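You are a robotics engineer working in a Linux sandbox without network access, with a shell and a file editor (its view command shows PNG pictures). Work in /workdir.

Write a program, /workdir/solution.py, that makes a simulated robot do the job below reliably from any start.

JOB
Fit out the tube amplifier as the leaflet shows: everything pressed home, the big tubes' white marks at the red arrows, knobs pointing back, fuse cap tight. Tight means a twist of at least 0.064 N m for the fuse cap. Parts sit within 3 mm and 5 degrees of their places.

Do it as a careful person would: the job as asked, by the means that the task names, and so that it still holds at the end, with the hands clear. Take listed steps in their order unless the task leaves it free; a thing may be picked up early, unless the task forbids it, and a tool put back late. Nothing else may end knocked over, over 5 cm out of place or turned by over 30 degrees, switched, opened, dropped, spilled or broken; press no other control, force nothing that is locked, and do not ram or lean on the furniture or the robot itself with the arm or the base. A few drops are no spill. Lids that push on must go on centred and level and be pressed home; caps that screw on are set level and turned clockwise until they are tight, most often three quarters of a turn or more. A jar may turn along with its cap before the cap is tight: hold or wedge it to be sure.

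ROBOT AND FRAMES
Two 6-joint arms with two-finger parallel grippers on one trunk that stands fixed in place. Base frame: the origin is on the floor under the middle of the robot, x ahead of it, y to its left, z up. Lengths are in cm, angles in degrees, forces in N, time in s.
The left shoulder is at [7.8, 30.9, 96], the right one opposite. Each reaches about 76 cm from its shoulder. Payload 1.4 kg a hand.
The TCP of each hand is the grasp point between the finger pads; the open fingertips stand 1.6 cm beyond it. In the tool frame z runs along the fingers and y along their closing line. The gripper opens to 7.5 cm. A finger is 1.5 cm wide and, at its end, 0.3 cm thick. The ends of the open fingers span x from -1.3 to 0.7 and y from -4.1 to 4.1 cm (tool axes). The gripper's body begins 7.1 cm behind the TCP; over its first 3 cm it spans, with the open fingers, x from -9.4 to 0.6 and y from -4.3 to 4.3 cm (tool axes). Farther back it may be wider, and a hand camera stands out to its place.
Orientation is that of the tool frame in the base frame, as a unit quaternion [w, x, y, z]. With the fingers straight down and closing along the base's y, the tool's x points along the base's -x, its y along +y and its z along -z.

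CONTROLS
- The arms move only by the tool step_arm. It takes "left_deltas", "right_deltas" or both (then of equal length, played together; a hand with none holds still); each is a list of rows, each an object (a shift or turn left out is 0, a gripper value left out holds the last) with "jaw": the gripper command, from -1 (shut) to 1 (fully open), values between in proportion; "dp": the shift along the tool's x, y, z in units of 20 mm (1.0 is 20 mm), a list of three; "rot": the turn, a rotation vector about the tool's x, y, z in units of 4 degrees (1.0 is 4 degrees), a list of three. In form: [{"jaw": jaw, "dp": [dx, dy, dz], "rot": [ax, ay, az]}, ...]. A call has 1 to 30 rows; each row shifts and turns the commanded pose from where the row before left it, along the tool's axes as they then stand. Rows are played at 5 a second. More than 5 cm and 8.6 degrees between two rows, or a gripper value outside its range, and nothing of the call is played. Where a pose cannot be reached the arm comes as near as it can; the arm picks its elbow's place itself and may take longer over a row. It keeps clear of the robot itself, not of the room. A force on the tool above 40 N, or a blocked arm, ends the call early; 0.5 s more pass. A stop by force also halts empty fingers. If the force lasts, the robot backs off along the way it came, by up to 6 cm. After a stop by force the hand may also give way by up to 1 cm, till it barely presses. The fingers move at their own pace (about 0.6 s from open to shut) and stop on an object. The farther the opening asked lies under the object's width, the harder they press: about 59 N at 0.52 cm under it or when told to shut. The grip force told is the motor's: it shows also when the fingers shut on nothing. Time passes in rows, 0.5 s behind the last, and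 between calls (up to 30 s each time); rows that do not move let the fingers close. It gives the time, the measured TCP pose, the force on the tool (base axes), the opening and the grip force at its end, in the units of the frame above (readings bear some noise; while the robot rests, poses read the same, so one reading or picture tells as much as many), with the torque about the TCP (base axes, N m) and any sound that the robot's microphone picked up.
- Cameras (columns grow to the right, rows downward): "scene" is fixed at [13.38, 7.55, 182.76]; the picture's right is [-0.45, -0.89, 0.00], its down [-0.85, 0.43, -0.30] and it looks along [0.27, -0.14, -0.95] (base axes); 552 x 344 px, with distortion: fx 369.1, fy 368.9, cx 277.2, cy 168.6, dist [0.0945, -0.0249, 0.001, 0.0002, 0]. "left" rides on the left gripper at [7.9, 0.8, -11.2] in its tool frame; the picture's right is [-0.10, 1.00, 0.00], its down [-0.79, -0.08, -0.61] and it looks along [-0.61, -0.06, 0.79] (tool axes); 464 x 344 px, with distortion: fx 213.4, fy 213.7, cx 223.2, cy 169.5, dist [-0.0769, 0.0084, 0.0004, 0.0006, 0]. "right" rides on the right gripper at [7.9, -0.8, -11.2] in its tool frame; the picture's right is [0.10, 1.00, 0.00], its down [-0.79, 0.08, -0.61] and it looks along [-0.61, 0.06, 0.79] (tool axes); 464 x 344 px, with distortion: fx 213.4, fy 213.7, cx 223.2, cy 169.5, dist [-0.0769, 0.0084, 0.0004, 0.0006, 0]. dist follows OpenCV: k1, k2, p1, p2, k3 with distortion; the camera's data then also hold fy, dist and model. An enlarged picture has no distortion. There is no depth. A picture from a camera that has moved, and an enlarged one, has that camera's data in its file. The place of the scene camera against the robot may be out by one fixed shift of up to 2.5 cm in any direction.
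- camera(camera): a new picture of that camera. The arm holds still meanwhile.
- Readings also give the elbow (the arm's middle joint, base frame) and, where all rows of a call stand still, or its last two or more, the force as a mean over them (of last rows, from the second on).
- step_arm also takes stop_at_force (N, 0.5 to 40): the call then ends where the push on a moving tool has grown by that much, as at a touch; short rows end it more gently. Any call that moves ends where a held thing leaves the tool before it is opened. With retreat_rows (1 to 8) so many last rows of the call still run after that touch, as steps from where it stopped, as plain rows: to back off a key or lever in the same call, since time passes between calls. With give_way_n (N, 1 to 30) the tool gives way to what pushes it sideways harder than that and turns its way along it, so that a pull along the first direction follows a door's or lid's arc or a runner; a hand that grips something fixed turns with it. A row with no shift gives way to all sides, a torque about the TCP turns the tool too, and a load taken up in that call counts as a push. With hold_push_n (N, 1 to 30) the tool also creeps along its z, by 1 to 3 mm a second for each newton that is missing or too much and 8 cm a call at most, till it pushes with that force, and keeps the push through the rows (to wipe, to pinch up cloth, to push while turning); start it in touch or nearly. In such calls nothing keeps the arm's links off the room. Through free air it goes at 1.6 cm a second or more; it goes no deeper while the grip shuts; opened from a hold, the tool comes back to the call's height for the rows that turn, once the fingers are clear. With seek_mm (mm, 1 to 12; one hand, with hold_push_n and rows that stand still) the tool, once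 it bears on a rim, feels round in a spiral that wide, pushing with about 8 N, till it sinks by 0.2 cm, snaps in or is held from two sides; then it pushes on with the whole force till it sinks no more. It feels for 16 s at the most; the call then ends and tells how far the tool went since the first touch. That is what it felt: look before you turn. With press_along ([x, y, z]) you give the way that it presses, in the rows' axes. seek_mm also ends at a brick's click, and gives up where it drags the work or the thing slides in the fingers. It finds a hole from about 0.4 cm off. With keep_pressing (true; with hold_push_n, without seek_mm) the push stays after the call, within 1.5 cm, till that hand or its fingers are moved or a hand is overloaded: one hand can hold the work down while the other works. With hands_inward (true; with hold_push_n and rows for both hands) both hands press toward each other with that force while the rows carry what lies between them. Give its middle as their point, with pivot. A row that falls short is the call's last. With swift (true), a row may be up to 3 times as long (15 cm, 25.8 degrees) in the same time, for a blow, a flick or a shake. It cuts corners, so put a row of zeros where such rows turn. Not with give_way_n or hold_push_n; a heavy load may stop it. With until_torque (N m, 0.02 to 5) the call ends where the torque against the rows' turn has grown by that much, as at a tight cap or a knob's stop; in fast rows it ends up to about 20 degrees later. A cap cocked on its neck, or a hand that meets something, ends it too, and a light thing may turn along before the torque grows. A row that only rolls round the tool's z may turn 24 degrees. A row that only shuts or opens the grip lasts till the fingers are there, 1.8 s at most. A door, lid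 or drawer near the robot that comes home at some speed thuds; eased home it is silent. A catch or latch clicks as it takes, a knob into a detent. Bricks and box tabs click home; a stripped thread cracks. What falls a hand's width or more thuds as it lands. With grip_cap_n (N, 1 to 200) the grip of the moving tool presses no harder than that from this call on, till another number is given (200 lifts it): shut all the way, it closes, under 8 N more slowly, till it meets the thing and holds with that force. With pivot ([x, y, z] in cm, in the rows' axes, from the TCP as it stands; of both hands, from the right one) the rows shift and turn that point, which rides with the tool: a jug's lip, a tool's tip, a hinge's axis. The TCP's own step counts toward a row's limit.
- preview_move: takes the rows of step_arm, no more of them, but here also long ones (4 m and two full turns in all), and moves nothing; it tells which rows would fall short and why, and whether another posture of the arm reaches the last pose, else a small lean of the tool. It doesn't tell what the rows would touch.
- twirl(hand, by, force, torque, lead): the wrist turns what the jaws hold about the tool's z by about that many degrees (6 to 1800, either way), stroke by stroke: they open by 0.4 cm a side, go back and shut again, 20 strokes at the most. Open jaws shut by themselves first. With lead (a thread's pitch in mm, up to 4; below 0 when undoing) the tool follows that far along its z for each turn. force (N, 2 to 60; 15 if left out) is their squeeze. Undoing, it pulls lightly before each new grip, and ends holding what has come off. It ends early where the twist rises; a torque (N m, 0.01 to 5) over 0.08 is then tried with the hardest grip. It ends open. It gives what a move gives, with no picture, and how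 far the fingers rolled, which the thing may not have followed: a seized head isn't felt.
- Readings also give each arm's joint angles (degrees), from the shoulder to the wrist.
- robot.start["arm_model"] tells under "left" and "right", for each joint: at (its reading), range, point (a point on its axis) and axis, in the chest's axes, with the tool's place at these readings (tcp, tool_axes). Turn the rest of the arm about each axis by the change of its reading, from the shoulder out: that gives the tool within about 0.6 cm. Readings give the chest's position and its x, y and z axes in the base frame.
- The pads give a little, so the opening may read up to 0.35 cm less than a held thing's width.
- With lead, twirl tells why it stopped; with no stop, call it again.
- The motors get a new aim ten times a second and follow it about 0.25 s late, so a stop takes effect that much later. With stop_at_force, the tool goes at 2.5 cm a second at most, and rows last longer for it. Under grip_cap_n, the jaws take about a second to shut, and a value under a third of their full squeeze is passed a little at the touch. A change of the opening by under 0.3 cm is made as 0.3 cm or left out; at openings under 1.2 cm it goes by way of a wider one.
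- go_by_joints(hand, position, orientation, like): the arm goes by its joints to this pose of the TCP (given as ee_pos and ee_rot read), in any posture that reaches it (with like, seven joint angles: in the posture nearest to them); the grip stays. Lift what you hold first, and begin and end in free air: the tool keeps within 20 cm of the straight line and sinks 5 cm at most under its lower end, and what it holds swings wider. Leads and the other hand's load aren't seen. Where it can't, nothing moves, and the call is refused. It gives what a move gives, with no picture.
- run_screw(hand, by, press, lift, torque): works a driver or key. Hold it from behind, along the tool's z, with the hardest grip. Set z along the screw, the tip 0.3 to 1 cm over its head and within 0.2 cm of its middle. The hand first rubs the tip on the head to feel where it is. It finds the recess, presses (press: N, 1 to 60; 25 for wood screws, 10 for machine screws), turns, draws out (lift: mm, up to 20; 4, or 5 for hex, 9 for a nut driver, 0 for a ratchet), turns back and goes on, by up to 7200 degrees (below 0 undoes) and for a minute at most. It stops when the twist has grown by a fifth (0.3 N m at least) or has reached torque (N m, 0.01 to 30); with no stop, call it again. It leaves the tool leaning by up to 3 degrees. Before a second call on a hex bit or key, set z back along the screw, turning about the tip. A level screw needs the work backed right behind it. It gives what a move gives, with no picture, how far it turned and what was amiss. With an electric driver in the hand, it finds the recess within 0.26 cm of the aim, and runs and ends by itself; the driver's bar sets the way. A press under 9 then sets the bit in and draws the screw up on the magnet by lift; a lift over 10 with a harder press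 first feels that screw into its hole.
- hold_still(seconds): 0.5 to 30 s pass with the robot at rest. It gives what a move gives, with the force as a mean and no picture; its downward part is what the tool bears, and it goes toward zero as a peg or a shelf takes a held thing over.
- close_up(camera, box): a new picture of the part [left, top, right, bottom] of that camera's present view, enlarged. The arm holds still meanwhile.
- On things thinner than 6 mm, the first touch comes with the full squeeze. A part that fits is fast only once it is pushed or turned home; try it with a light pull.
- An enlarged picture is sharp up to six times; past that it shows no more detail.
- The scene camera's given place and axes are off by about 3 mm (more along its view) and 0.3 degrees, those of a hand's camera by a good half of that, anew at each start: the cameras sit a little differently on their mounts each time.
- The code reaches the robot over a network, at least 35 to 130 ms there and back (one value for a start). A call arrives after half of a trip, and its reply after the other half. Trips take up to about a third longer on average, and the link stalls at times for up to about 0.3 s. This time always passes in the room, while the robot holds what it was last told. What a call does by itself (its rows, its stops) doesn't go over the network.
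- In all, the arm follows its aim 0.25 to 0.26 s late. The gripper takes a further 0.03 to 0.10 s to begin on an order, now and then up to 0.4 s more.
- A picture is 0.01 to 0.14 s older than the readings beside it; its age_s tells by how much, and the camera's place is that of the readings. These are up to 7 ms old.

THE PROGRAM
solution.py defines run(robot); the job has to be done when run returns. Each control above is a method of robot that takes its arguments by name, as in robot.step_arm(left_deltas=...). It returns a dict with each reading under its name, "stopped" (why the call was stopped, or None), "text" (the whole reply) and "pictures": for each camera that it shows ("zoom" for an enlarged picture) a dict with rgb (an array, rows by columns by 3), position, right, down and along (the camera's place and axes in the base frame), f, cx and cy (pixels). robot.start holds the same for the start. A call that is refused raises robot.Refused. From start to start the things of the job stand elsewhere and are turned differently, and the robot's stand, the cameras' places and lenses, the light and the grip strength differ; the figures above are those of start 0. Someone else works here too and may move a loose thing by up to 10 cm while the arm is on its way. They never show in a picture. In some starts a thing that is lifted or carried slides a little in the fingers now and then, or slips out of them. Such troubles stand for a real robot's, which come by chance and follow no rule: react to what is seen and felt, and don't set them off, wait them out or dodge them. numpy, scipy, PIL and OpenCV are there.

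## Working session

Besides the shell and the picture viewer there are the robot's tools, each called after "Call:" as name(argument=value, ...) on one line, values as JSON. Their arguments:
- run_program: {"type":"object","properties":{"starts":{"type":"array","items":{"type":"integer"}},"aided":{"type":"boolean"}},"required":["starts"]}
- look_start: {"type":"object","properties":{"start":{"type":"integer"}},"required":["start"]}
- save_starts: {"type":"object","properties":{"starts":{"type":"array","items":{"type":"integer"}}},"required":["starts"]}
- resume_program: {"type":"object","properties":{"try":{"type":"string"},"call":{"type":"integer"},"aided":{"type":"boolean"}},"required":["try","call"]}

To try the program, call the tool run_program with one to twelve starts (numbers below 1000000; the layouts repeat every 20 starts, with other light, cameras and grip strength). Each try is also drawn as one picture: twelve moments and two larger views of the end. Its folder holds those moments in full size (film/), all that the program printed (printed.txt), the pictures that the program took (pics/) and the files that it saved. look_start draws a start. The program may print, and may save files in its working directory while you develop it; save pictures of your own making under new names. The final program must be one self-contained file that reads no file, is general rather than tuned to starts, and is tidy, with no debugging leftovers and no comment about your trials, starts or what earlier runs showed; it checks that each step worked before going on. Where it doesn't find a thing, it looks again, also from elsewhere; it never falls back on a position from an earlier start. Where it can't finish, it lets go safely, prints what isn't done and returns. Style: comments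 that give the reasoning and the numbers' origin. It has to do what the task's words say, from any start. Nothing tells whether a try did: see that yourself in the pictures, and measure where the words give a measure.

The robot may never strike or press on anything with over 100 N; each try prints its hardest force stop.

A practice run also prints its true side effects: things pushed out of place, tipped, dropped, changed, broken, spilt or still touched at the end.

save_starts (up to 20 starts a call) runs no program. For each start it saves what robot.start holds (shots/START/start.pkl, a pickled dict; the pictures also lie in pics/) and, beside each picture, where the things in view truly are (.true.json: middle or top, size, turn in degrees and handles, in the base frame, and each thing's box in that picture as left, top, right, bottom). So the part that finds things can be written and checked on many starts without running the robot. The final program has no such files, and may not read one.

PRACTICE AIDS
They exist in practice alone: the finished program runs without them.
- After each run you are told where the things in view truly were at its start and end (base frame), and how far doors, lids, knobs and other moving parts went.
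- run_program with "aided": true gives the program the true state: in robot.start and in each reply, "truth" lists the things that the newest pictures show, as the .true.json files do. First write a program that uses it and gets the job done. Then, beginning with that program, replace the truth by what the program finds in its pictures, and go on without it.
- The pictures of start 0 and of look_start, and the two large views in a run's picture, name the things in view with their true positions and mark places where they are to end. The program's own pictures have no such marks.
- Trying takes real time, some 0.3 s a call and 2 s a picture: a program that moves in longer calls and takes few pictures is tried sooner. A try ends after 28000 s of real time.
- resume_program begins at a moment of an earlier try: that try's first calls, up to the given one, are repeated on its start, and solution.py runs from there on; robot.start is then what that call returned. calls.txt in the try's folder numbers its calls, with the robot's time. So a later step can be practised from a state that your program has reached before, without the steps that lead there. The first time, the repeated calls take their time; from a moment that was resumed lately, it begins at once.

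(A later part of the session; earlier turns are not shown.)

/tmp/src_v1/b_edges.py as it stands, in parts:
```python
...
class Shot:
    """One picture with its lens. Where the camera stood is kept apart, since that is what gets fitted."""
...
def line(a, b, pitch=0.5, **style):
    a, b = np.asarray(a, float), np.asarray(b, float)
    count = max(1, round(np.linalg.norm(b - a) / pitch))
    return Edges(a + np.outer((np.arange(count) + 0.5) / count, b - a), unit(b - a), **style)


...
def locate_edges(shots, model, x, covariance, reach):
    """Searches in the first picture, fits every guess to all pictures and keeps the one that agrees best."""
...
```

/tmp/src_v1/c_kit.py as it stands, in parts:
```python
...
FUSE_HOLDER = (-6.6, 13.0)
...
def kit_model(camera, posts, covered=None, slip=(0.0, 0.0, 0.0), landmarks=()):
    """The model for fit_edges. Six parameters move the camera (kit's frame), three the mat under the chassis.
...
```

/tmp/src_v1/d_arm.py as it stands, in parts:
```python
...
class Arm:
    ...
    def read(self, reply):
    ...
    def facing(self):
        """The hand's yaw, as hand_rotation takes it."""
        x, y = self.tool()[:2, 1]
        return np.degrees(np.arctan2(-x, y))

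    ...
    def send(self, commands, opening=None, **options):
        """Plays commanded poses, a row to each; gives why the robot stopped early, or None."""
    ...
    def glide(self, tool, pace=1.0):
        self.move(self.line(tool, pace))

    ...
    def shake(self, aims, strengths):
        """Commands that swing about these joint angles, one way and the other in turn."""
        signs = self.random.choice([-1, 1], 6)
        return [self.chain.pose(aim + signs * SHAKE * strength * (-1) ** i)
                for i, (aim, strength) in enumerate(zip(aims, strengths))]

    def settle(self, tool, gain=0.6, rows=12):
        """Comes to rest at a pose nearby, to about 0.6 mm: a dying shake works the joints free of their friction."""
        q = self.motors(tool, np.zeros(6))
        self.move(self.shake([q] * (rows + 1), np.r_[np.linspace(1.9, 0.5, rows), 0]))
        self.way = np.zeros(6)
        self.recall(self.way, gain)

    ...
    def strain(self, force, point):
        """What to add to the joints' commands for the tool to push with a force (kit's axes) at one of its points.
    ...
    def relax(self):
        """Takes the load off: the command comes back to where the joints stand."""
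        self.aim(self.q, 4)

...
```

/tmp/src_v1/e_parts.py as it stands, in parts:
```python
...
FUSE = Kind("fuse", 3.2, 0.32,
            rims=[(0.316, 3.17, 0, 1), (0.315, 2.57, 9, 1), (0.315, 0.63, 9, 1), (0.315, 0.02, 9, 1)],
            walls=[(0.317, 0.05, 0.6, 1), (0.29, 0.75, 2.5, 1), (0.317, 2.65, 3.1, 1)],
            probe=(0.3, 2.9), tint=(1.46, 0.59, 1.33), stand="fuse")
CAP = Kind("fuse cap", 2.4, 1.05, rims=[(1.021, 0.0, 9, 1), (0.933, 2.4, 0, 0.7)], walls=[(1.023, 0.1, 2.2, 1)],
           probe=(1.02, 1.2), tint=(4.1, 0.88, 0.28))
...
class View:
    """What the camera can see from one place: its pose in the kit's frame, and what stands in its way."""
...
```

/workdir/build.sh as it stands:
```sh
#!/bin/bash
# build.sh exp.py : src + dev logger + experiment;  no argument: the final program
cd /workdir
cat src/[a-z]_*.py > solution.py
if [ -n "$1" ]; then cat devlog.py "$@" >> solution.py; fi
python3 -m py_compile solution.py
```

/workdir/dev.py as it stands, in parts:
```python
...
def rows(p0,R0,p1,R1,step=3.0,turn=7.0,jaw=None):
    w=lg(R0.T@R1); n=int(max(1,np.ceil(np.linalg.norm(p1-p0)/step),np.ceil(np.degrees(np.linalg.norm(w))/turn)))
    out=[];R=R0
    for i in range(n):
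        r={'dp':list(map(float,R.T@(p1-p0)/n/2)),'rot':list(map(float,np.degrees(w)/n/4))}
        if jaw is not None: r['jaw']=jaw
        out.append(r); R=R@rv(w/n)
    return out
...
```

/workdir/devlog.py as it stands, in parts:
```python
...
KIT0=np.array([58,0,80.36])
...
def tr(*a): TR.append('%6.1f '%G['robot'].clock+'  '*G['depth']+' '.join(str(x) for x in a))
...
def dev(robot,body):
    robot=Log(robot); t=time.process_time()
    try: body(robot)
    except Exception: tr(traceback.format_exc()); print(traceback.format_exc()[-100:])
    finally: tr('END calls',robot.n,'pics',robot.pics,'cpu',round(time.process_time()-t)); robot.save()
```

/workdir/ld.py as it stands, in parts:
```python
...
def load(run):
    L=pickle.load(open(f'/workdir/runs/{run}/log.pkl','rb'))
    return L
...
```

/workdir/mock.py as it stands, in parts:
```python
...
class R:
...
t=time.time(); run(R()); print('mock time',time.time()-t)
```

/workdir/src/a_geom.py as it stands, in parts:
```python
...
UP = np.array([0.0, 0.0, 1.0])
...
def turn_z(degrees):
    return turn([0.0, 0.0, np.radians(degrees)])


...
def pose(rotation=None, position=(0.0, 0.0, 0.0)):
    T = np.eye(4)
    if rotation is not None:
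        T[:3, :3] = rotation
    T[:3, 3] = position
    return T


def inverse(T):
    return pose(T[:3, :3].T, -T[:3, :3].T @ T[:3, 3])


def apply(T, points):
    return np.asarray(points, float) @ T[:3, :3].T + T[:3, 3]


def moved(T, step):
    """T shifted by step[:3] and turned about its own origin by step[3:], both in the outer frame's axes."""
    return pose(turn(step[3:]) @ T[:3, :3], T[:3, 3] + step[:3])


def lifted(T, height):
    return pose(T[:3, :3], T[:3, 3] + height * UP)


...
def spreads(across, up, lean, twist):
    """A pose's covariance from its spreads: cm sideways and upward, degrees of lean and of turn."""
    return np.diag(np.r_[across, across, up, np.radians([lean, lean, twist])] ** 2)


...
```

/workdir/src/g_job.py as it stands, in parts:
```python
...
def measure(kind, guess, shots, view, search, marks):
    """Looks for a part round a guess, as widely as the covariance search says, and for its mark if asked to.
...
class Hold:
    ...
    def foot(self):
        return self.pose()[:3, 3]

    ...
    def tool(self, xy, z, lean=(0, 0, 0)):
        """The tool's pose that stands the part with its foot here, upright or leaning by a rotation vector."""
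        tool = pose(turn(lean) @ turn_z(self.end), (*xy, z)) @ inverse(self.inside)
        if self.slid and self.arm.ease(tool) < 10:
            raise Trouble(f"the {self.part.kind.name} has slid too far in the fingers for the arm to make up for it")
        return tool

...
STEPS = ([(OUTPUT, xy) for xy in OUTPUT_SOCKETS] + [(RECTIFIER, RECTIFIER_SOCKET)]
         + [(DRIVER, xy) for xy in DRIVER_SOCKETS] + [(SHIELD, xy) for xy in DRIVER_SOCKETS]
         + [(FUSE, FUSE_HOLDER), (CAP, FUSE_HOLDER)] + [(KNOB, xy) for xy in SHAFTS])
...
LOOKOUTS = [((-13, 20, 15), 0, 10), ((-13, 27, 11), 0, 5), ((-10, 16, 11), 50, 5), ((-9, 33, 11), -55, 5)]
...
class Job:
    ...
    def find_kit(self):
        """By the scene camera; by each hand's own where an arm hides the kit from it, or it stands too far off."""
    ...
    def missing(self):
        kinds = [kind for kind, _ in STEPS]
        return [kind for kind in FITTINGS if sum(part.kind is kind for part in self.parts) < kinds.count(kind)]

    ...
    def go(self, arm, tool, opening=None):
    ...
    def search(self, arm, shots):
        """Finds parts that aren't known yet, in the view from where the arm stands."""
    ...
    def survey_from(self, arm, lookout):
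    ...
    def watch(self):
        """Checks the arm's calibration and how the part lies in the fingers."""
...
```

```bash
cd /workdir && cat src/e_parts.py src/f_plan.py; sed -n 1,75p src/c_kit.py
```

```text
# ------------------------------------------------------------------ the parts
# Every part is round. Its frame has the origin at its foot, z up its axis and x toward its white mark.

@dataclass(eq=False)
class Kind:
    """One kind of part. Shapes and colours were measured in enlarged pictures, the fits by touch."""
    name: str
    length: float
    radius: float
    rims: list              # radius, height, radius of the core that hides the rim's far side, weight
    walls: list             # radius, height from, to, weight
    probe: tuple            # radius and height of a ring of plain colour
    tint: tuple             # that colour over the mat's, as red/green, blue/green and green
    stand: str = None       # which stand has holes for it
    lift: float = 0.0       # how high that stand holds its foot
    mark: np.ndarray = None     # the white mark's corners, anticlockwise as seen


def big_tube(name, length, tint, stand):
    return Kind(name, length, 1.65,
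                rims=[(1.634, 1.41, 9, 2), (1.65, 3.33, 9, 1), (1.49, 3.585, 9, 0.5), (0.795, 4.215, 9, 1),
                      (1.275, 4.185, 0.9, 1), (1.275, length - 1.775, 9, 1)],
                walls=[(1.63, 1.6, 3.2, 2), (0.803, 4.4, length - 3.2, 0.7)],
                probe=(1.64, 2.3), tint=tint, stand=stand, lift=0.18,
                mark=np.array([(1.645, -0.33, 1.6), (1.645, 0.33, 1.6), (1.645, 0.33, 3.25), (1.645, -0.33, 3.25)]))


OUTPUT = big_tube("output tube", 10.2, (1.53, 0.54, 0.66), "output")
RECTIFIER = big_tube("rectifier tube", 8.0, (2.02, 0.39, 0.7), "rectifier")
BIG_TUBES = (OUTPUT, RECTIFIER)
DRIVER = Kind("driver tube", 5.4, 1.0,
              rims=[(0.54, 1.54, 9, 1), (0.86, 1.48, 0.62, 1), (0.84, 4.3, 9, 1), (0.97, 4.55, 9, 0.6),
                    (0.68, 5.2, 9, 1)],
              walls=[(0.547, 1.7, 3.6, 1)], probe=(0.55, 2.2), tint=(1.35, 0.74, 0.6), stand="driver", lift=0.5)
SHIELD = Kind("shield", 6.0, 1.29, rims=[(1.286, 6.0, 0, 1), (0.581, 6.0, 0, 1), (1.282, 0.0, 9, 0.7)],
              walls=[(1.284, 0.3, 5.8, 0.3)], probe=(0.93, 6.0), tint=(1.35, 0.67, 2.07))
FUSE = Kind("fuse", 3.2, 0.32,
            rims=[(0.316, 3.17, 0, 1), (0.315, 2.57, 9, 1), (0.315, 0.63, 9, 1), (0.315, 0.02, 9, 1)],
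            walls=[(0.317, 0.05, 0.6, 1), (0.29, 0.75, 2.5, 1), (0.317, 2.65, 3.1, 1)],
            probe=(0.3, 2.9), tint=(1.46, 0.59, 1.33), stand="fuse")
CAP = Kind("fuse cap", 2.4, 1.05, rims=[(1.021, 0.0, 9, 1), (0.933, 2.4, 0, 0.7)], walls=[(1.023, 0.1, 2.2, 1)],
           probe=(1.02, 1.2), tint=(4.1, 0.88, 0.28))
KNOB = Kind("knob", 2.0, 1.25, rims=[(1.24, 0.0, 9, 2), (1.246, 0.31, 1.1, 1), (0.925, 2.02, 0, 0.5)],
            walls=[(1.243, 0.03, 0.28, 2), (1.031, 0.5, 1.8, 0.5)], probe=(1.03, 1.1), tint=(1.2, 0.84, 0.41),
            mark=np.array([(0.12, -0.136, 2.04), (0.95, -0.136, 2.04), (0.95, 0.136, 2.04), (0.12, 0.136, 2.04)]))


class View:
    """What the camera can see from one place: its pose in the kit's frame, and what stands in its way."""

    def __init__(self, camera, posts, covered=None):
        self.camera, self.posts, self.covered = camera, posts, covered
        self.eye, self.inward = camera[:3, 3], inverse(camera)

    def sees(self, points):
        seen = apply(self.inward, points)
        clear = (seen[:, 2] > 3) & ~hidden(self.eye, points, self.posts)
        return clear if self.covered is None else clear & ~self.covered(seen)

    def colours(self, shot, points):
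        """The colours at these points; NaN where one isn't in sight."""
        pixels = shot.pixels(apply(self.inward, points))
        return np.where((self.sees(points) & shot.holds(pixels))[:, None], shot.sample(pixels), np.nan)


def part_edges(kind, eye, pitch=0.2, marked=False):
    """The edges that a part shows to an eye (given in the part's frame)."""
    distance = max(np.hypot(*eye[:2]), 2.0)
    pieces = []
    for radius, z, core, weight in kind.rims:
        rim = circle((0, 0, z), radius, int(max(2 * np.pi * radius / pitch, 10)), weight=weight)
        core = 9 if eye[2] < z + 1 else core
        pieces.append(rim[(rim.points[:, 0] > radius ** 2 / distance) | (np.abs(rim.points[:, 1]) > core)])
    for radius, low, high, weight in kind.walls:
        x = radius ** 2 / distance
        half = np.sqrt(radius ** 2 - x * x)
        pieces += [line((x, y, low), (x, y, high), pitch, weight=weight) for y in (-half, half)]
    edges = joined(pieces).placed(pose(turn([0, 0, np.arctan2(eye[1], eye[0])])))
    if marked and kind.mark is not None:
        sides = [line(a, b, 0.1, look=DARKER, weight=2) for a, b in zip(kind.mark, np.roll(kind.mark, -1, 0))]
        edges = joined([edges] + [side[faces(kind, side.points, eye, 70)] for side in sides if len(side) > 7])
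    return edges


def faces(kind, points, eye, degrees):
    """Which points on or by a mark face the eye: on a knob's top at all, on a tube's side to within so many degrees."""
    sight = unit(eye - points)
    if kind is KNOB:
        return sight[:, 2] > 0.06
    return (unit(points[:, :2]) * unit(sight[:, :2])).sum(1) > np.cos(np.radians(degrees))


def part_model(kind, part, view, marked=False):
    """The model for fit_edges whose six parameters move the part (given in the kit's frame)."""
    def model(x, chosen):
        T = moved(part, x)
        if chosen is None:
            chosen = part_edges(kind, apply(inverse(T), view.eye), 0.12 if kind is FUSE else 0.2, marked)
            chosen = chosen[view.sees(apply(T, chosen.points))]
        return chosen.placed(view.inward @ T), chosen
    return model


def in_sight(kind, part, view):
    """The share of a part's edges that nothing hides."""
    edges = part_edges(kind, apply(inverse(part), view.eye), 0.5)
    return np.average(view.sees(apply(part, edges.points)), weights=edges.weight)


def support(xy):
    """The height of what a part would stand on at these places: the mat, or the table 0.9 cm below it."""
    return np.where(within(xy, MAT, 0), MAT_Z + 0.1, MAT_Z - 0.8)


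def part_scores(shot, view, kinds, places):
    """For each kind and place (x, y), from 0 to 1: how well the picture shows such a part standing there."""
    smooth = cv2.GaussianBlur(shot.rgb, (0, 0), max(1.0, shot.f[0] / 330))
    smooth /= 25 + cv2.blur(smooth.mean(2), (7, 7))[..., None]
    gx, gy = (cv2.Sobel(smooth, -1, *order) * max(1.0, shot.f[0] / 330) / 8 for order in ((1, 0), (0, 1)))
    tensor = np.dstack([(a * b).mean(2) for a, b in ((gx, gx), (gx, gy), (gy, gy))])
    eye, scores = view.eye, []
    toward = unit(np.c_[eye[:2] - places, np.zeros(len(places))])
    axes = np.stack([toward, np.cross(UP, toward), np.broadcast_to(UP, toward.shape)], 1) @ view.camera[:3, :3]
    for kind in kinds:
        feet = np.c_[places, support(places) + kind.lift]
        edges = part_edges(kind, np.array([np.linalg.norm(eye[:2] - places.mean(0)) + 2, 0, eye[2] - MAT_Z]), 0.45)
        edges = edges[edges.points[:, 2] > (1.3 if kind is FUSE else -1)]       # the fuse's foot is in its block
        seen = np.float32(apply(view.inward, feet)[:, None] + edges.points @ axes)
        at = np.float32(shot.pixels(seen))
        tx, ty = np.moveaxis(unit(shot.pixels(seen + 0.02 * np.float32(edges.along @ axes)) - at), 2, 0)
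        xx, xy, yy = np.moveaxis(cv2.remap(tensor, at, None, cv2.INTER_LINEAR), 2, 0)
        across = np.sqrt(np.maximum(xx * ty * ty - 2 * xy * tx * ty + yy * tx * tx, 0))
        along = np.sqrt(np.maximum(xx + yy - across ** 2, 0))
        weight = edges.weight * (shot.holds(at) & ~view.covered(seen.reshape(-1, 3)).reshape(at.shape[:2]))
        fit = np.clip((across - 1.5 * along) / 0.025, 0, 1)
        scores.append((fit * weight).sum(1) / np.maximum(weight.sum(1), 0.8 * edges.weight.sum()))
    return np.array(scores)


def mat_colour(shot, view):
    """The mat's colour in this light, which serves as the white balance."""
    xs, ys = np.arange(MAT[0] + 0.6, MAT[1]), np.arange(MAT[2] + 0.6, MAT[3])
    grid = np.stack(np.meshgrid(xs, ys, [MAT_Z]), -1).reshape(-1, 3)
    colours = view.colours(shot, grid[~within(grid, CHASSIS, 1)])
    return np.nanmedian(colours, 0) + 4 if np.isfinite(colours).any() else np.array([58.0, 64.0, 76.0])


def off_colour(kind, part, shot, view, mat):
    """How far a part's colour is from its kind's, in units of what light and shade do to it."""
    angle = np.arctan2(*(view.eye - part[:3, 3])[1::-1]) + np.radians(np.linspace(-65, 65, 14))
    ring = np.stack([kind.probe[0] * np.cos(angle), kind.probe[0] * np.sin(angle), kind.probe[1] + 0 * angle], 1)
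    colours = view.colours(shot, part[:3, 3] + ring)
    if np.isfinite(colours[:, 0]).sum() < 5:
        return 2.0
    red, green, blue = (np.nanmedian(colours, 0) + 4) / mat
    return np.linalg.norm(np.log(np.array([red / green, blue / green, green]) / kind.tint) / [0.13, 0.15, 0.4])


def candidates(shot, view, kinds):
    """(score, kind, pose) wherever the picture may show one of these kinds standing beside the chassis."""
    xs, ys = np.arange(MAT[0] - 10, MAT[1] + 5, 0.2), np.arange(MAT[2] - 10, MAT[3] + 10, 0.2)
    places = np.stack(np.meshgrid(xs, ys, indexing="ij"), -1)
    seen = apply(view.inward, np.dstack([places, np.full(places.shape[:2], MAT_Z + 2)]))
    near = shot.holds(shot.pixels(seen), -10) & (seen[..., 2] > 6) & (seen[..., 2] < 42) & ~within(places, CHASSIS, 0.8)
    if not near.any():
        return []
    found = []
    for kind, scores in zip(kinds, part_scores(shot, view, kinds, places[near])):
        grid = np.zeros(near.shape, np.float32)
        grid[near] = scores
        peaks = (grid > 0.42) & (grid == cv2.dilate(grid, np.ones((9, 9))))
        found += [(score, kind, pose(None, (*xy, support(xy) + kind.lift)))
                  for score, xy in zip(grid[peaks], places[peaks])]
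    return found


def find_mark(kind, part, shot, view):
    """The turn (degrees) that brings a part's mark to where the picture shows a white bar on dark, or None."""
    a, b, _, d = kind.mark
    along, across = sorted([b - a, d - a], key=np.linalg.norm, reverse=True)
    bar = kind.mark.mean(0) + np.outer(np.linspace(-0.3, 0.3, 5), along)
    if kind is KNOB:
        flanks = [bar + side * across for side in (-1.1, 1.1)]
    else:
        flanks = [bar @ turn_z(side) for side in (-21, 21)]
    patch = np.vstack([bar - 0.2 * across, bar + 0.2 * across, *flanks])
    turns = np.arange(-180, 180, 2)
    poses = [part @ pose(turn_z(degrees)) for degrees in turns]
    white = view.colours(shot, np.vstack([apply(T, patch) for T in poses])).min(1).reshape(len(turns), 4, -1) + 10
    for shown, T in zip(white, poses):      # close to a tube's outline, the far flank is mixed with what lies behind
        eye = apply(inverse(T), view.eye)
        shown[~np.r_[faces(kind, patch[:10], eye, 77), faces(kind, patch[10:], eye, 68)].reshape(4, -1)] = np.nan
    flank = (np.maximum if kind is KNOB else np.fmax)(white[:, 2], white[:, 3])
    contrast = np.nan_to_num(np.log(white[:, :2].min(1) / flank))
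    contrast = np.sort(contrast, 1)[:, 1:].mean(1)
    best = turns[contrast.argmax()]
    if contrast.max() < (0.35 if kind is KNOB else 0.65):       # glints on a tube reach 0.45, its mark mostly 1.2
        return None
    near = (np.abs(wrap(turns - best)) < 20) & (contrast > contrast.max() / 2)
    return best + wrap(turns[near] - best).mean()


# ------------------------------------------------------------------ room for the hand

@lru_cache
def hand_points(opening):
    """Points over the fingers, the gripper's body, the wrist and the camera, in the tool frame."""
    points = []
    for z in np.arange(1.6, -7.2, -0.55):
        back = np.interp(-z, [-1.6, 0, 2.8, 3.9, 4.6], [-0.4, -1.8, -4.6, -6.6, -9.3])
        thickness = np.interp(-z, [-1.6, 0, 3, 7.1], [0.35, 0.75, 1.8, 3.2])
        points += [(x, side * (opening / 2 + y), z)
                   for x in np.linspace(back, 0.7, int(2 - back)) for y in (0, thickness) for side in (-1, 1)]

    def block(x, y, z):
        ticks = [np.linspace(a, b, int((b - a) / 1.1) + 2) for a, b in (x, y, z)]
        grid = np.stack(np.meshgrid(*ticks), -1).reshape(-1, 3)
        return grid[((grid == grid.min(0)) | (grid == grid.max(0))).any(1)]

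    return np.vstack([points,
                      block((-9.4, 0.7), (-4.4, 4.4), (-10.1, -7.1)), block((-8.5, 0.0), (-3.6, 3.6), (-24, -10.1)),
                      block((6.8, 10.0), (-2.4, 2.4), (-13.8, -10.6)), block((0.0, 7.0), (-1.5, 1.5), (-15.0, -12.5))])


def clearance(points, posts):
    """The least distance from these points (kit's frame) to the mat, the kit's boxes and the posts."""
    least = points[:, 2].min() - MAT_Z
    for box in BOXES + [LEAFLET]:
        out = np.maximum(np.array(box[0::2]) - points, points - np.array(box[1::2]))
        least = min(least, (np.linalg.norm(np.maximum(out, 0), axis=1) + np.minimum(out.max(1), 0)).min())
    for x, y, radius, z0, z1 in FIXED_POSTS + posts:
        out = np.stack([np.hypot(points[:, 0] - x, points[:, 1] - y) - radius, points[:, 2] - z1], 1)
        least = min(least, (np.linalg.norm(np.maximum(out, 0), axis=1) + np.minimum(out.max(1), 0)).min())
    return least


def route(arm, goal, posts, load=()):
    """Poses that take the hand, with the points of its load, up, across and down to goal; None if there are none."""
    start = arm.tool()
    body = np.vstack([hand_points(arm.opening), np.reshape(load, (-1, 3))])
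    ends = min(2.0, clearance(apply(start, body), posts), clearance(apply(goal, body), posts))

    def raised(T, height):
        """A pose over T; where the arm is too short for that, the fingers point farther forward."""
        for lean in (0, 7, 14, 21):
            via = lifted(T, max(0, height - T[2, 3])) @ pose(turn([0, -np.radians(lean), 0]))
            if arm.ease(via) > 12:
                return via
        return T

    def free(a, b):
        qa, qb = (arm.q if T is start else arm.motors(T, np.zeros(6), arm.chain.rest) for T in (a, b))
        count = int(np.linalg.norm(a[:3, 3] - b[:3, 3]) / 1.5 + np.degrees(np.abs(qa - qb).max()) / 8) + 2
        return min(clearance(apply(arm.calibration.tool(qa + (qb - qa) * t, np.zeros(6)), body), posts)
                   for t in np.linspace(0, 1, count))

    heights = sorted(((a, b) for a in range(0, 25, 4) for b in range(0, 25, 4)), key=sum)
    tried, best = set(), (-np.inf, None)
    for a, b in heights:
        key = (max(a, start[2, 3]), max(b, goal[2, 3]))
        if key in tried:
            continue
        tried.add(key)
        over_start, over_goal = raised(start, a), raised(goal, b)
        room = free(over_start, over_goal)
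        if room > best[0] and min(free(start, over_start), free(over_goal, goal)) > ends - 0.4:
            vias = [via for via, end in ((over_start, start), (over_goal, goal)) if via[2, 3] > end[2, 3]]
            best = room, vias + [goal]
            if room > 2.5:
                break
    return best[1] if best[0] > 0.8 else None


# ------------------------------------------------------------------ the kit
# The kit's own shape, measured by fitting it to many hand-camera views. Its frame has the origin in the middle
# of the chassis top, x toward the back (the transformers), y to the left, z up. Where the kit stands, and
# where its parts are, is found anew in the pictures.

MAT_Z = -5.06
MAT = (-16.1, 10.1, -34.1, 34.1)                       # x from, to, y from, to
CHASSIS = (-10.0, 10.0, -17.0, 17.0, MAT_Z, -0.06)     # the same, then z from, to; the print lies 0.06 above the top
TRANSFORMERS = [(4.4, 9.8, 6.7, 15.3, 0.0, 6.6), (4.4, 9.4, -3.5, 3.5, 0.0, 5.4)]
STANDS = {"output": (-15.0, -10.0, 20.0, 32.5, MAT_Z, -3.4), "rectifier": (-7.5, -2.5, 27.5, 32.5, MAT_Z, -3.4),
          "fuse": (-6.0, -3.0, 20.0, 23.0, MAT_Z, -3.76), "driver": (-0.3, 3.3, -33.8, -19.5, MAT_Z, -3.81)}
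LEAFLET = (12.0, 30.0, -18.0, 18.0, MAT_Z, 8.0)        # its foot; higher up it leans away
RECTIFIER_SOCKET, OUTPUT_SOCKETS = (0.0, 13.0), [(0.0, 0.0), (0.0, 6.5)]
DRIVER_SOCKETS = [(6.0, -12.5), (0.0, -6.5), (0.0, -12.5)]
FUSE_HOLDER = (-6.6, 13.0)
SHAFTS = [(-6.6, 4.5), (-6.6, -1.0), (-6.6, -6.5), (-6.6, -12.0)]
OCTAL_TOP, NOVAL_TOP, HOLDER_TOP, SHAFT_TOP = 1.5, 0.84, 2.13, 1.42
BOXES = [CHASSIS, *TRANSFORMERS, *STANDS.values()]
# Upright cylinders as x, y, radius, z from, to.
FIXED_POSTS = ([(*xy, 1.7, 0.0, OCTAL_TOP) for xy in [RECTIFIER_SOCKET] + OUTPUT_SOCKETS]
               + [(*xy, 1.1, 0.0, NOVAL_TOP) for xy in DRIVER_SOCKETS]
               + [(*FUSE_HOLDER, 0.85, 0.0, 1.3), (*FUSE_HOLDER, 0.55, 0.0, HOLDER_TOP)]
               + [(*xy, 0.35, 0.0, SHAFT_TOP) for xy in SHAFTS])


def within(points, box, margin):
    xy = points[..., :2]
    return ((xy > np.array(box[0:4:2]) - margin) & (xy < np.array(box[1:4:2]) + margin)).all(-1)


def outline(x0, x1, y0, y1, z, pitch, **style):
    """The sides of a level rectangle, anticlockwise from above: right, back, left, front."""
    corners = [(x0, y0, z), (x1, y0, z), (x1, y1, z), (x0, y1, z)]
    return [line(corners[i], corners[(i + 1) % 4], pitch, **style) for i in range(4)]


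def kit_edges():
    """Every edge of the bare kit that shows well in any light."""
    pieces = [line((-4.1, -16, 0), (-4.1, 16, 0), look=DARK_LINE, width=0.1)]     # the printed red line
    angle = np.radians(np.linspace(-135, 135, 11))                                # the scale round each shaft
    spokes = np.stack([np.cos(angle), np.sin(angle), 0 * angle], 1)
    pieces += [Edges(np.array([*xy, 0]) + 1.55 * spokes, spokes, DARK_LINE, 0.07, 1.5) for xy in SHAFTS]
    for x, y in [RECTIFIER_SOCKET] + OUTPUT_SOCKETS:
        arrow = [(x - 1.73, y, 0), (x - 2.63, y + 0.41, 0), (x - 2.63, y - 0.41, 0)]
        pieces += [line(arrow[i], arrow[(i + 1) % 3], 0.42, look=LIGHTER) for i in range(3)]
        pieces += [circle((x, y, OCTAL_TOP - 0.03), 0.992, 12), circle((x, y, OCTAL_TOP + 0.02), 1.718, 16, weight=0.5)]
    pieces += [circle((*xy, NOVAL_TOP), 0.625, 10, look=LIGHTER) for xy in DRIVER_SOCKETS]
    pieces += [circle((*FUSE_HOLDER, HOLDER_TOP), 0.28, 8, look=LIGHTER, weight=0.5),
               circle((*FUSE_HOLDER, 0.04), 0.86, 12, side=1, look=LIGHTER)]
    right, back, left, front = outline(*CHASSIS[:4], -0.095, 0.6, look=DARKER)
    back.look, back.weight = np.full(len(back), STEP), back.weight * 0.3          # against table or leaflet
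    pieces += [right, back, left, front]
    pieces += outline(*MAT, MAT_Z, 0.8, look=LESS_BLUE)
    for stand in STANDS.values():
        pieces += outline(*stand[:4], stand[5], 0.65)
    return joined(pieces)


KIT_EDGES = kit_edges()


def hidden(eye, points, posts):
    """Which points are out of sight from the eye, behind the kit's boxes or behind upright posts."""
    ray = points - eye
    ray = np.where(np.abs(ray) < 1e-9, 1e-9, ray)
    end = 1 - 0.25 / np.linalg.norm(ray, axis=1)       # a point is not hidden by the surface that it lies on
    covered = np.zeros(len(points), bool)
    for box in BOXES:
        a, b = (np.array(box[0::2]) + 0.05 - eye) / ray, (np.array(box[1::2]) - 0.05 - eye) / ray
        enter, leave = np.minimum(a, b).max(1), np.maximum(a, b).min(1)
        covered |= (enter < leave) & (enter < end) & (leave > 0)
    flat = (ray[:, :2] ** 2).sum(1)
    for x, y, radius, z0, z1 in FIXED_POSTS + posts:
```

```bash
cd /workdir && cat src/[a-z]_*.py > /tmp/sol.py && cat > t50.py <<'E'
import sys,json,glob; sys.path.insert(0,'/tmp')
from sol import *
from PIL import Image
np.set_printoptions(precision=2,suppress=True,linewidth=200)
P='runs/%s/pics/'%sys.argv[1]
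def shot(f):
    d=json.load(open(f[:-4]+'.json')); d['rgb']=np.array(Image.open(f).convert('RGB')); return Shot(d)
fs=sorted(glob.glob(P+'*.png'))
fs=[f for f in fs if int(sys.argv[2])<=int(f.split('/')[-1].split('_')[0])<=int(sys.argv[3])]
posts=[(0,13,1.65,0,8.1),(0,6.5,1.65,0,10.3),(0,0,1.65,0,10.3),(0,-6.5,1.3,0,6),(0,-12.5,1.3,0,6),(6,-12.5,1.3,0,6),(-6.6,13,.32,0,3.2)]
K=None
for i,f in enumerate(fs[:-2]):
    if not f.endswith('left.png') or not fs[i+2].endswith('zoom.png'): continue
    s=[shot(g) for g in fs[i:i+3]]
    cov=lambda seen: seen[:,1]/np.maximum(seen[:,2],.5)>0.12
    if K is None:
        cam=find_kit(s[0],3,cov)
        if cam is None:
            cam=inverse(pose(None,(58,0,80.4)))@s[0].told
            fit=locate_edges(s[:2],kit_model(cam,posts,cov),np.zeros(9),np.diag(np.r_[[1.]*3,np.radians([3]*3),.05,.05,.001]**2),45); cam=moved(cam,fit.x[:6])
        K=cam@inverse(s[0].told)
    cam=K@s[0].told
    pr=np.linalg.inv(np.diag(np.r_[[.3]*3,np.radians([1]*3),.1,.1,.002]**2))
    m=kit_model(cam,posts+[(-6.6,13,1.05,3.7,6.2)],cov)
    fit=locate_edges(s[:2],m,np.zeros(9),np.linalg.inv(pr),30); cam=moved(cam,fit.x[:6]); K=cam@inverse(s[0].told)
    v=View(cam,posts[:-1]); z=4.9 if K is None else 3.9
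    seen=measure(CAP,pose(None,(-6.6,13,z)),s[2:],v,spreads(.4,.5,3,6),False)
    if seen: print(f[-12:-9],'%.2f %d'%(fit.share,fit.hits),'cap',seen.pose[:3,3]-[-6.6,13,0],'lean',np.degrees(seen.pose[:2,2]),'%.2f'%seen.fit.share,'in cam',apply(inverse(cam),seen.pose[:3,3]))
E
OMP_NUM_THREADS=1 python3 t50.py 035_start201 519 760; grep -n "fuse cap" runs/036_start201/trace.txt | head -1; ls runs/036_start201/pics | tail -60 | grep left.png | tr '\n' ' '
```

```text
524 0.79 416 cap [-0.18  0.22  3.54] lean [-0.12 -0.17] 0.71 in cam [-0.22 -2.78 13.8 ]
534 0.79 422 cap [-0.26  0.2   3.67] lean [-0.03 -0.56] 0.71 in cam [-0.22 -2.78 13.81]
543 0.78 408 cap [-0.32  0.43  3.86] lean [ 3.1  -5.98] 0.57 in cam [-0.2  -2.76 13.54]
552 0.79 424 cap [-0.21  0.28  3.5 ] lean [ 0.47 -0.96] 0.68 in cam [-0.22 -2.77 13.84]
562 0.79 416 cap [-0.15  0.25  3.89] lean [-1.44  1.4 ] 0.70 in cam [-0.2  -2.73 13.65]
571 0.77 402 cap [0.05 0.23 3.69] lean [ 0.15 -0.9 ] 0.77 in cam [-0.17 -2.77 13.86]
580 0.80 422 cap [-0.23  0.25  3.67] lean [0.03 0.01] 0.72 in cam [-0.23 -2.76 13.81]
600 0.76 408 cap [-0.31  0.3   3.47] lean [-0.21 -0.3 ] 0.68 in cam [-0.18 -2.76 13.83]
609 0.76 401 cap [-0.24  0.38  3.94] lean [-1.18  0.98] 0.68 in cam [-0.2  -2.73 13.72]
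619 0.76 397 cap [-0.21  0.36  3.98] lean [-1.2   1.06] 0.66 in cam [-0.2  -2.73 13.73]
628 0.79 416 cap [-0.28  0.32  3.52] lean [ 0.07 -0.02] 0.73 in cam [-0.23 -2.75 13.8 ]
637 0.78 402 cap [-0.1   0.14  3.89] lean [-0.19 -0.46] 0.70 in cam [-0.2  -2.75 13.79]
646 0.78 410 cap [-0.03  0.27  3.66] lean [-0.21 -0.55] 0.76 in cam [-0.18 -2.75 13.87]
656 0.78 413 cap [-0.31  0.17  3.65] lean [0.21 0.32] 0.76 in cam [-0.23 -2.73 13.8 ]
672 0.79 416 cap [0.02 0.32 3.67] lean [-0.19 -0.88] 0.74 in cam [-0.18 -2.76 13.84]
682 0.77 414 cap [-0.36  0.26  3.63] lean [ 0.05 -0.32] 0.73 in cam [-0.24 -2.74 13.82]
691 0.75 400 cap [-0.2   0.35  3.86] lean [ 0.6 -1.2] 0.75 in cam [-0.18 -2.77 13.86]
700 0.77 409 cap [-0.24  0.15  3.86] lean [ 0.19 -0.07] 0.79 in cam [-0.19 -2.75 13.83]
709 0.78 413 cap [-0.27  0.03  3.62] lean [ 0.11 -0.78] 0.74 in cam [-0.19 -2.77 13.85]
719 0.78 413 cap [-0.07  0.2   3.79] lean [-0.95  0.41] 0.72 in cam [-0.19 -2.74 13.83]
728 0.78 410 cap [-0.03  0.18  3.82] lean [-0.83  0.51] 0.80 in cam [-0.19 -2.76 13.85]
744 0.76 414 cap [-0.38  0.33  3.55] lean [-1.3   1.64] 0.59 in cam [-0.21 -2.68 13.71]
754 0.77 404 cap [-0.09  0.17  3.85] lean [ 0.82 -1.11] 0.82 in cam [-0.19 -2.77 13.87]
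28:  25.5 inspect fuse cap True sh 0.91/58 [0.8] - [ 2.04 24.04 -4.98] y0.0 t0.2 err [ 0.04  0.03 -0.02] tyaw -90.0 tilt 0
560_left.png 572_left.png 579_left.png 587_left.png 594_left.png 601_left.png 609_left.png 616_left.png 623_left.png 631_left.png 638_left.png 646_left.png 654_left.png 
```

```bash
cd /workdir && cat > t51.py <<'E'
import glob,re,numpy as np
np.set_printoptions(precision=2,suppress=True,linewidth=200)
def vec(s): return np.array([float(x) for x in s.split()])
for f in sorted(glob.glob('runs/0[23]*/trace.txt')):
    L=open(f).read().split('\n'); on=False; rows=[]; ins=[]; aims=[]
    for l in L:
        if '===== fuse cap' in l: on=True
        elif '=====' in l or 'sweep' in l: on=False
        if not on: continue
        m=re.search(r"'(left|right)', \((-?\d+), (\d+)",l)
        if m: yaw,tilt=int(m[2]),int(m[3]); a=np.radians(yaw); R=np.array([[np.cos(a),np.sin(a),0],[-np.sin(a),np.cos(a),0],[0,0,1]]); rows=[];ins=[];aims=[]
        m=re.search(r'inspect fuse cap.*err \[(.*?)\]',l)
        if m and 'R' in dir(): ins.append(R@vec(m[1]))
        m=re.search(r'watch.*err \[(.*?)\].*raw \[(.*?)\]',l)
        if m: rows.append((R@vec(m[1]),R@vec(m[2])[:3]))
        m=re.search(r' aim \[(.*?)\]',l)
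        if m: aims.append(R@vec(m[1]))
    if rows and ins and aims: print(f[5:-10].replace('start','').ljust(8),yaw,tilt,'stand',ins[-1],'est',np.mean([r[0] for r in rows],0),'raw-est',np.mean([r[1] for r in rows],0),'hook',*[a for a in aims[:-1]][:3])
E
python3 t51.py
```

```text
023_16   -50 35 stand [-0.11 -0.07  0.02] est [-0.08 -0.09  0.01] raw-est [ 0.06 -0.   -0.04] hook [-0.09 -0.06  1.98]
023_17   -50 50 stand [-0.06 -0.07  0.  ] est [-0.01 -0.04 -0.06] raw-est [-0.    0.    0.01] hook [-0.13 -0.    1.89]
023_18   -50 35 stand [-0.1  -0.07  0.01] est [-0.19 -0.07  0.05] raw-est [ 0.12 -0.01 -0.07] hook [-0.09  0.06  2.21] [-0.14  0.07  2.1 ] [0.02 0.12 2.31]
024_1    -60 35 stand [ 0.02 -0.01  0.  ] est [-0.02 -0.   -0.05] raw-est [ 0.03 -0.   -0.03] hook [-0.03 -0.07  1.96]
024_18   -50 35 stand [-0.08 -0.01  0.01] est [-0.05  0.01 -0.04] raw-est [ 0.03 -0.   -0.03] hook [-0.07  0.03  2.07]
024_19   -20 35 stand [-0.06 -0.    0.03] est [-0.1   0.01  0.03] raw-est [ 0.01 -0.   -0.02] hook [-0.2   0.01  1.92]
024_7    -50 35 stand [-0.09 -0.11  0.  ] est [-0.05 -0.04 -0.01] raw-est [ 0.02 -0.   -0.04] hook [-0.05 -0.03  2.03]
025_20   -50 50 stand [-0.08 -0.08 -0.02] est [ 0.   -0.05 -0.06] raw-est [-0.07  0.    0.01] hook [0.11 0.3  2.26] [0.02 0.27 2.3 ] [0.13 0.32 2.27]
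025_22   -60 35 stand [-0.06 -0.1   0.02] est [-0.09 -0.04  0.01] raw-est [ 0.02  0.   -0.02] hook [-0.14  0.07  2.4 ] [-0.29  0.05  1.92]
025_23   -40 35 stand [-0.11 -0.05 -0.01] est [-0.   -0.03 -0.05] raw-est [-0.03  0.    0.01] hook [-0.15  0.11  1.87]
025_24   -50 50 stand [ 0.05 -0.04 -0.02] est [ 0.09 -0.01 -0.11] raw-est [-0.08  0.    0.02] hook [0.11 0.14 2.29] [0.03 0.07 1.97]
025_25   -50 50 stand [-0.   -0.04 -0.01] est [-0.   -0.03 -0.04] raw-est [-0.01  0.    0.  ] hook [0.01 0.09 2.31] [-0.19 -0.02  1.9 ]
031_114  -50 35 stand [-0.1  -0.09  0.  ] est [-0.14 -0.06  0.  ] raw-est [ 0.13 -0.01 -0.07] hook [-0.3   0.02  2.03]
031_132  -40 35 stand [-0.07  0.03  0.  ] est [-0.07 -0.01  0.  ] raw-est [ 0.01 -0.   -0.01] hook [-0.17  0.16  1.94]
031_145  -40 35 stand [-0.03  0.02  0.01] est [-0.03 -0.01 -0.04] raw-est [-0.01  0.   -0.01] hook [-0.14 -0.01  1.86]
031_26   -60 35 stand [-0.06 -0.09  0.01] est [-0.09 -0.04 -0.02] raw-est [-0.05  0.    0.01] hook [-0.05  0.02  2.  ]
031_28   0 35 stand [-0.06 -0.05  0.03] est [-0.07  0.01  0.04] raw-est [ 0.09 -0.01 -0.04] hook [-0.22 -0.09  1.95]
031_32   -40 35 stand [-0.04  0.03  0.02] est [-0.11 -0.02 -0.03] raw-est [ 0.04  0.   -0.01] hook [-0.2   0.07  1.94]
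031_36   -30 35 stand [-0.11 -0.06  0.01] est [-0.   -0.01 -0.07] raw-est [ 0.    0.   -0.02] hook [-0.04  0.11  2.12] [-0.02  0.01  2.18] [0.08 0.07 2.27]
031_37   -50 35 stand [-0.05 -0.11  0.  ] est [ 0.05 -0.02 -0.02] raw-est [-0.05  0.01 -0.01] hook [-0.07  0.1   1.91]
031_38   -50 50 stand [ 0.   -0.01 -0.02] est [ 0.02 -0.02 -0.07] raw-est [-0.05  0.01  0.01] hook [-0.16  0.01  1.79]
032_132  -40 35 stand [-0.06  0.04 -0.01] est [-0.03 -0.01 -0.04] raw-est [-0.05 -0.    0.03] hook [-0.08  0.1   1.93]
032_28   0 35 stand [-0.06 -0.03  0.03] est [-0.05 -0.01  0.01] raw-est [ 0.06  0.   -0.02] hook [-0.11 -0.03  2.02]
032_32   -40 35 stand [-0.05  0.03  0.02] est [ 0.04  0.02 -0.03] raw-est [-0.02  0.    0.01] hook [-0.2   0.11  1.9 ] [-0.16  0.06  1.99] [1.61 0.74 2.82]
032_39   -50 50 stand [-0.09 -0.09 -0.02] est [-0.06 -0.04 -0.04] raw-est [-0.07  0.    0.01] hook [-0.1   0.06  1.84]
032_40   0 35 stand [-0.15 -0.01  0.03] est [-0.12  0.01  0.02] raw-est [ 0.04  0.   -0.02] hook [-0.1  -0.22  1.9 ]
032_41   -60 35 stand [-0.1 -0.1  0. ] est [-0.09 -0.06  0.  ] raw-est [-0.01  0.   -0.01] hook [-0.21 -0.03  1.97]
032_42   -60 35 stand [-0.05 -0.02  0.  ] est [-0.01 -0.04  0.01] raw-est [-0.07  0.01  0.  ] hook [-0.12  0.09  2.15] [-0.1   0.12  2.07]
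032_43   -40 35 stand [-0.01  0.01 -0.02] est [-0.04  0.02 -0.03] raw-est [ 0.01 -0.   -0.01] hook [0.02 0.09 1.87]
032_44   0 35 stand [-0.06 -0.02  0.04] est [-0.07 -0.03  0.03] raw-est [ 0.02  0.   -0.01] hook [-0.18 -0.07  1.94]
033_45   -20 35 stand [-0.14  0.03  0.01] est [-0.1  -0.01  0.  ] raw-est [-0.   -0.   -0.01] hook [-0.18 -0.06  1.94]
033_47   -20 35 stand [-0.16 -0.    0.02] est [-0.08  0.01  0.02] raw-est [-0.    0.   -0.01] hook [-0.21  0.06  2.  ]
034_118  -50 35 stand [-0.05 -0.01  0.  ] est [-0.02 -0.01 -0.06] raw-est [-0.02  0.    0.01] hook [-0.05  0.06  2.09]
034_32   -40 35 stand [-0.06  0.02  0.02] est [-0.05  0.01  0.  ] raw-est [ 0.   -0.   -0.01] hook [-0.06  0.08  2.13] [-0.11  0.09  1.95]
034_48   -50 50 stand [ 0.01 -0.08 -0.01] est [-0.08 -0.06 -0.04] raw-est [ 0.06 -0.   -0.01] hook [0.   0.22 2.28] [-0.1  -0.03  2.15] [0.07 0.24 2.3 ]
034_49   0 35 stand [-0.2   0.01  0.02] est [-0.18 -0.03  0.04] raw-est [ 0.04  0.   -0.03] hook [-0.16 -0.1   2.07]
036_201  -60 35 stand [ 0.   -0.12 -0.01] est [-0.1  -0.06  0.  ] raw-est [ 0.04 -0.01 -0.04] hook [-0.19  0.1   1.97]
```

```bash
cd /workdir && cat > x10.py <<'E'
STEPS[:]=[(FUSE,FUSE_HOLDER),(CAP,FUSE_HOLDER)]
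def _survey(j):
    for l in LOOKOUTS:
        j.survey_from(j.arms[0],l)
        if not j.missing() and l is not LOOKOUTS[0]: return
Job.survey=_survey
def _t():
    L=[t for t in G['robot'].last.get('truth') or [] if t['name']=='fuse cap']
    return L and (np.array(L[0]['centre'])-KIT0-[*G['place'],0],L[0]['tilt'])
def _hook(self,place,rim):
    hold, arm, place = self.hold, self.hold.arm, np.array(place)
    over = FUSE.length + 0.5
    self.go(arm, hold.tool(place, over + 1.2)); self.watch()
    away = turn_z(arm.facing())[:, 0]; across = np.cross(UP, away); R=np.array([away,across,UP])
    trials=[(b,a) for b in (0,-0.3,0.25) for a in (0.05,0.25,0.45)]*2
    np.random.default_rng(int(abs(arm.q[0])*1e4)).shuffle(trials)
    for bias,reach in trials:
        p=place+bias*away[:2]
        arm.glide(hold.tool(p, over), 0.5); arm.settle(hold.tool(p, over), rows=8); self.watch()
        if hold.slid: raise RuntimeError('slid')
        f=lambda: R@(hold.foot()-[*place,0])
        s=[f()]
        arm.send(arm.line(hold.tool(p+reach*away[:2], rim - 0.1, np.radians(12) * across), 0.3)); s+=[f(),R@arm.force]; res='fuse'
        if hold.foot()[2] < rim + 0.5:
            pushes = np.interp(range(13), [0, 3, 9], [1.5, 1.5, -3.5])
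            aims = [arm.q + arm.strain(push * away - 4 * UP, hold.inside[:3, 3]) for push in pushes]
            arm.send(arm.shake(aims, [0.8] * 12 + [0])); arm.relax(); s+=[f()]; res='rim'
        if hold.foot()[2] < rim + 0.05:
            arm.send(arm.line(hold.tool(p, rim - 0.45), 0.3, 2))
            arm.send(arm.shake([arm.q + arm.strain(-4 * UP, hold.inside[:3, 3])] * 7, [0.6] * 6 + [0])); s+=[f()]
            res='ON' if hold.foot()[2] < rim - 0.27 else 'off'
            arm.relax()
        tr('RES',bias,reach,res,*s,_t())
        arm.send(arm.line(lifted(arm.tool(), 1.0), 0.3))
        if hold.foot()[2] < rim + 0.1 and arm.force[2] < -4: arm.relax(); raise RuntimeError('thread')
    raise RuntimeError('done')
Job.hook_on=_hook
_run=run
def run(robot): dev(robot,_run)
E
./build.sh x10.py && OMP_NUM_THREADS=1 timeout 550 python3 mock.py | tail -5; cat mock.py | head -80
```

```text
 File "solution.py", line 1875, in fit
  File "solution.py", line 2072, in _hook
RuntimeError: done

mock time 7.089919567108154
"""kinematic dry run of solution.py (vision stubbed)"""
import pickle,sys,os,time,numpy as np
exec(compile(open('/workdir/solution.py').read(),'solution.py','exec'))
os.makedirs('/tmp/mock',exist_ok=True); os.chdir('/tmp/mock')
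TRUE=[(OUTPUT,-12.5,22.5,130),(OUTPUT,-12.5,30,200),(RECTIFIER,-5,30,215),(FUSE,-4.5,21.5,0),(CAP,2,24,0)]+[(DRIVER,1.5,y,0) for y in(-21.5,-26.7,-31.9)]+[(SHIELD,-6,y,0) for y in(-21.1,-26.7,-32.3)]+[(KNOB,-14.3,y,a+90) for y,a in zip((-12.8,-18.6,-24.4,-30.2),(-65,-130,-25,-105))]
M={}
def _search(j,arm,shots):
    M['job']=j
    for k,x,y,a in TRUE:
        if (y>0)==(arm.side=='left') and k in j.missing():
            p=Part(k,pose(turn_z(a),(x,y,-4.96+k.lift))); p.marked=k.mark is not None; j.parts.append(p)
Job.search=_search; Arm.locate=lambda *a:True
if len(sys.argv)>2:
    def find_kit(shot,sway,covered=None): return None if sway<1 else inverse(pose(None,(58,0,80.46)))@M["r"].cam
    _pic=Arm.picture
    def _p(a,box=None): M["r"]=a; a.cam=a.calibration.kit@a.camera(); return _pic(a,box)
    Arm.picture=_p
def measure(kind,guess,*a,**k): G['meas']=None; G['surprise']=[]; G['shares']=[]; return Sighting(guess,spreads(.05,.05,1,1),True,Fit(0,0,.9,90))
def slid_pose(kind,guess,*a): return guess
if 'G' not in globals(): G={}
class R:
    class Refused(Exception): pass
    def __init__(s):
        s.start=pickle.load(open('/workdir/shots/%s/start.pkl'%(sys.argv[1:] or [0])[0],'rb')); s.r={k:v for k,v in s.start.items() if k not in('pictures','arm_model','truth')}; s.r['stopped']=None
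        chest=pose(np.array(s.start["chest axes"],float).T,s.start["chest position"]); s.ch={k:Chain(s.start['arm_model'][k],chest) for k in('left','right')}
        s.q={k:c.rest for k,c in s.ch.items()}; s.C={k:c.pose(c.rest) for k,c in s.ch.items()}
    def step_arm(s,**k):
        heard={}; M['strokes']=M.get('strokes',0)+(k.get('grip_cap_n')==40)
        for side in s.ch:
            if side+'_deltas' not in k: continue
            assert 1<=len(k[side+'_deltas'])<=30
            for r in k[side+'_deltas']:
                assert np.linalg.norm(r['dp'])<=2.5 and np.linalg.norm(r['rot'])<=2.15
                s.C[side]=s.C[side]@pose(turn(np.radians(r['rot'])*4),np.array(r['dp'])*2); s.r['clock']+=.2
                j=M.get('job'); C=s.C[side]
                q=s.ch[side].solve(C,s.q[side])
                if q is None: print('MOCK out of reach')
                else:
                    f=FRICTION*.9; s.q[side]=np.clip(s.q[side],q-f,q+f)
                if 'jaw' in r:
                    w=0
                    if j:
                        p=j.hold.part if j.hold else min(j.parts,key=lambda p:np.linalg.norm(p.pose[:3,3]+FITTINGS[p.kind].grip*UP-j.working.tool()[:3,3])); w=FITTINGS[p.kind].width
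                    s.r[side+'_gripper_width']=max(w,(r['jaw']+1)*3.75)
            if j and j.hold and j.working:
                a=j.working; z=(a.calibration.tool(s.q[side],a.way)@j.hold.inside)[:3,3]; h=FITTINGS[j.hold.part.kind].home
                if z[2]>h+.3: M['z']=z
                if (j.hold.part.place or abs(z[1])<17 and z[0]>-10) and z[2]<h-.3:
                    heard={'heard':'snap'}; s.q[side]=a.motors(j.hold.tool(min([p for _,p in STEPS],key=lambda p:np.linalg.norm(p-M.get('z',z)[:2])),h))
            T=s.ch[side].pose(s.q[side]); x,y,z,w=Rotation.from_matrix(T[:3,:3]).as_quat(); s.r[side+'_ee_rot']=[w,x,y,z]; s.r[side+'_ee_pos']=list(T[:3,3])
            a=np.zeros(7); a[s.ch[side].joints]=np.degrees(s.q[side]); s.r[side+'_joint angles']=list(a)
            s.r[side+'_moment']=[0,0,.2 if M.get('strokes',0)>9 else .03]
            if 'hold_push_n' in k: s.C[side]=T
        s.r['clock']+=.5
        return dict(s.r,pictures={},**heard)
    def camera(s,camera): s.r['clock']+=.5; return dict(pictures={camera:dict(s.start['pictures'][camera],position=s.cam(camera),rgb=s.start['pictures'][camera]['rgb']*(camera=='scene'))})
    def cam(s,c):
        def rd(o): w,x,y,z=o[c+'_ee_rot']; return pose(Rotation.from_quat([x,y,z,w]).as_matrix(),o[c+'_ee_pos'])
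        return apply(rd(s.r)@inverse(rd(s.start)),s.start['pictures'][c]['position'])
    def close_up(s,camera,box): return dict(pictures={'zoom':s.camera(camera)['pictures'][camera]})
    def __getattr__(s,n): return lambda **k: dict(s.r,pictures={})
t=time.time(); run(R()); print('mock time',time.time()-t)
```

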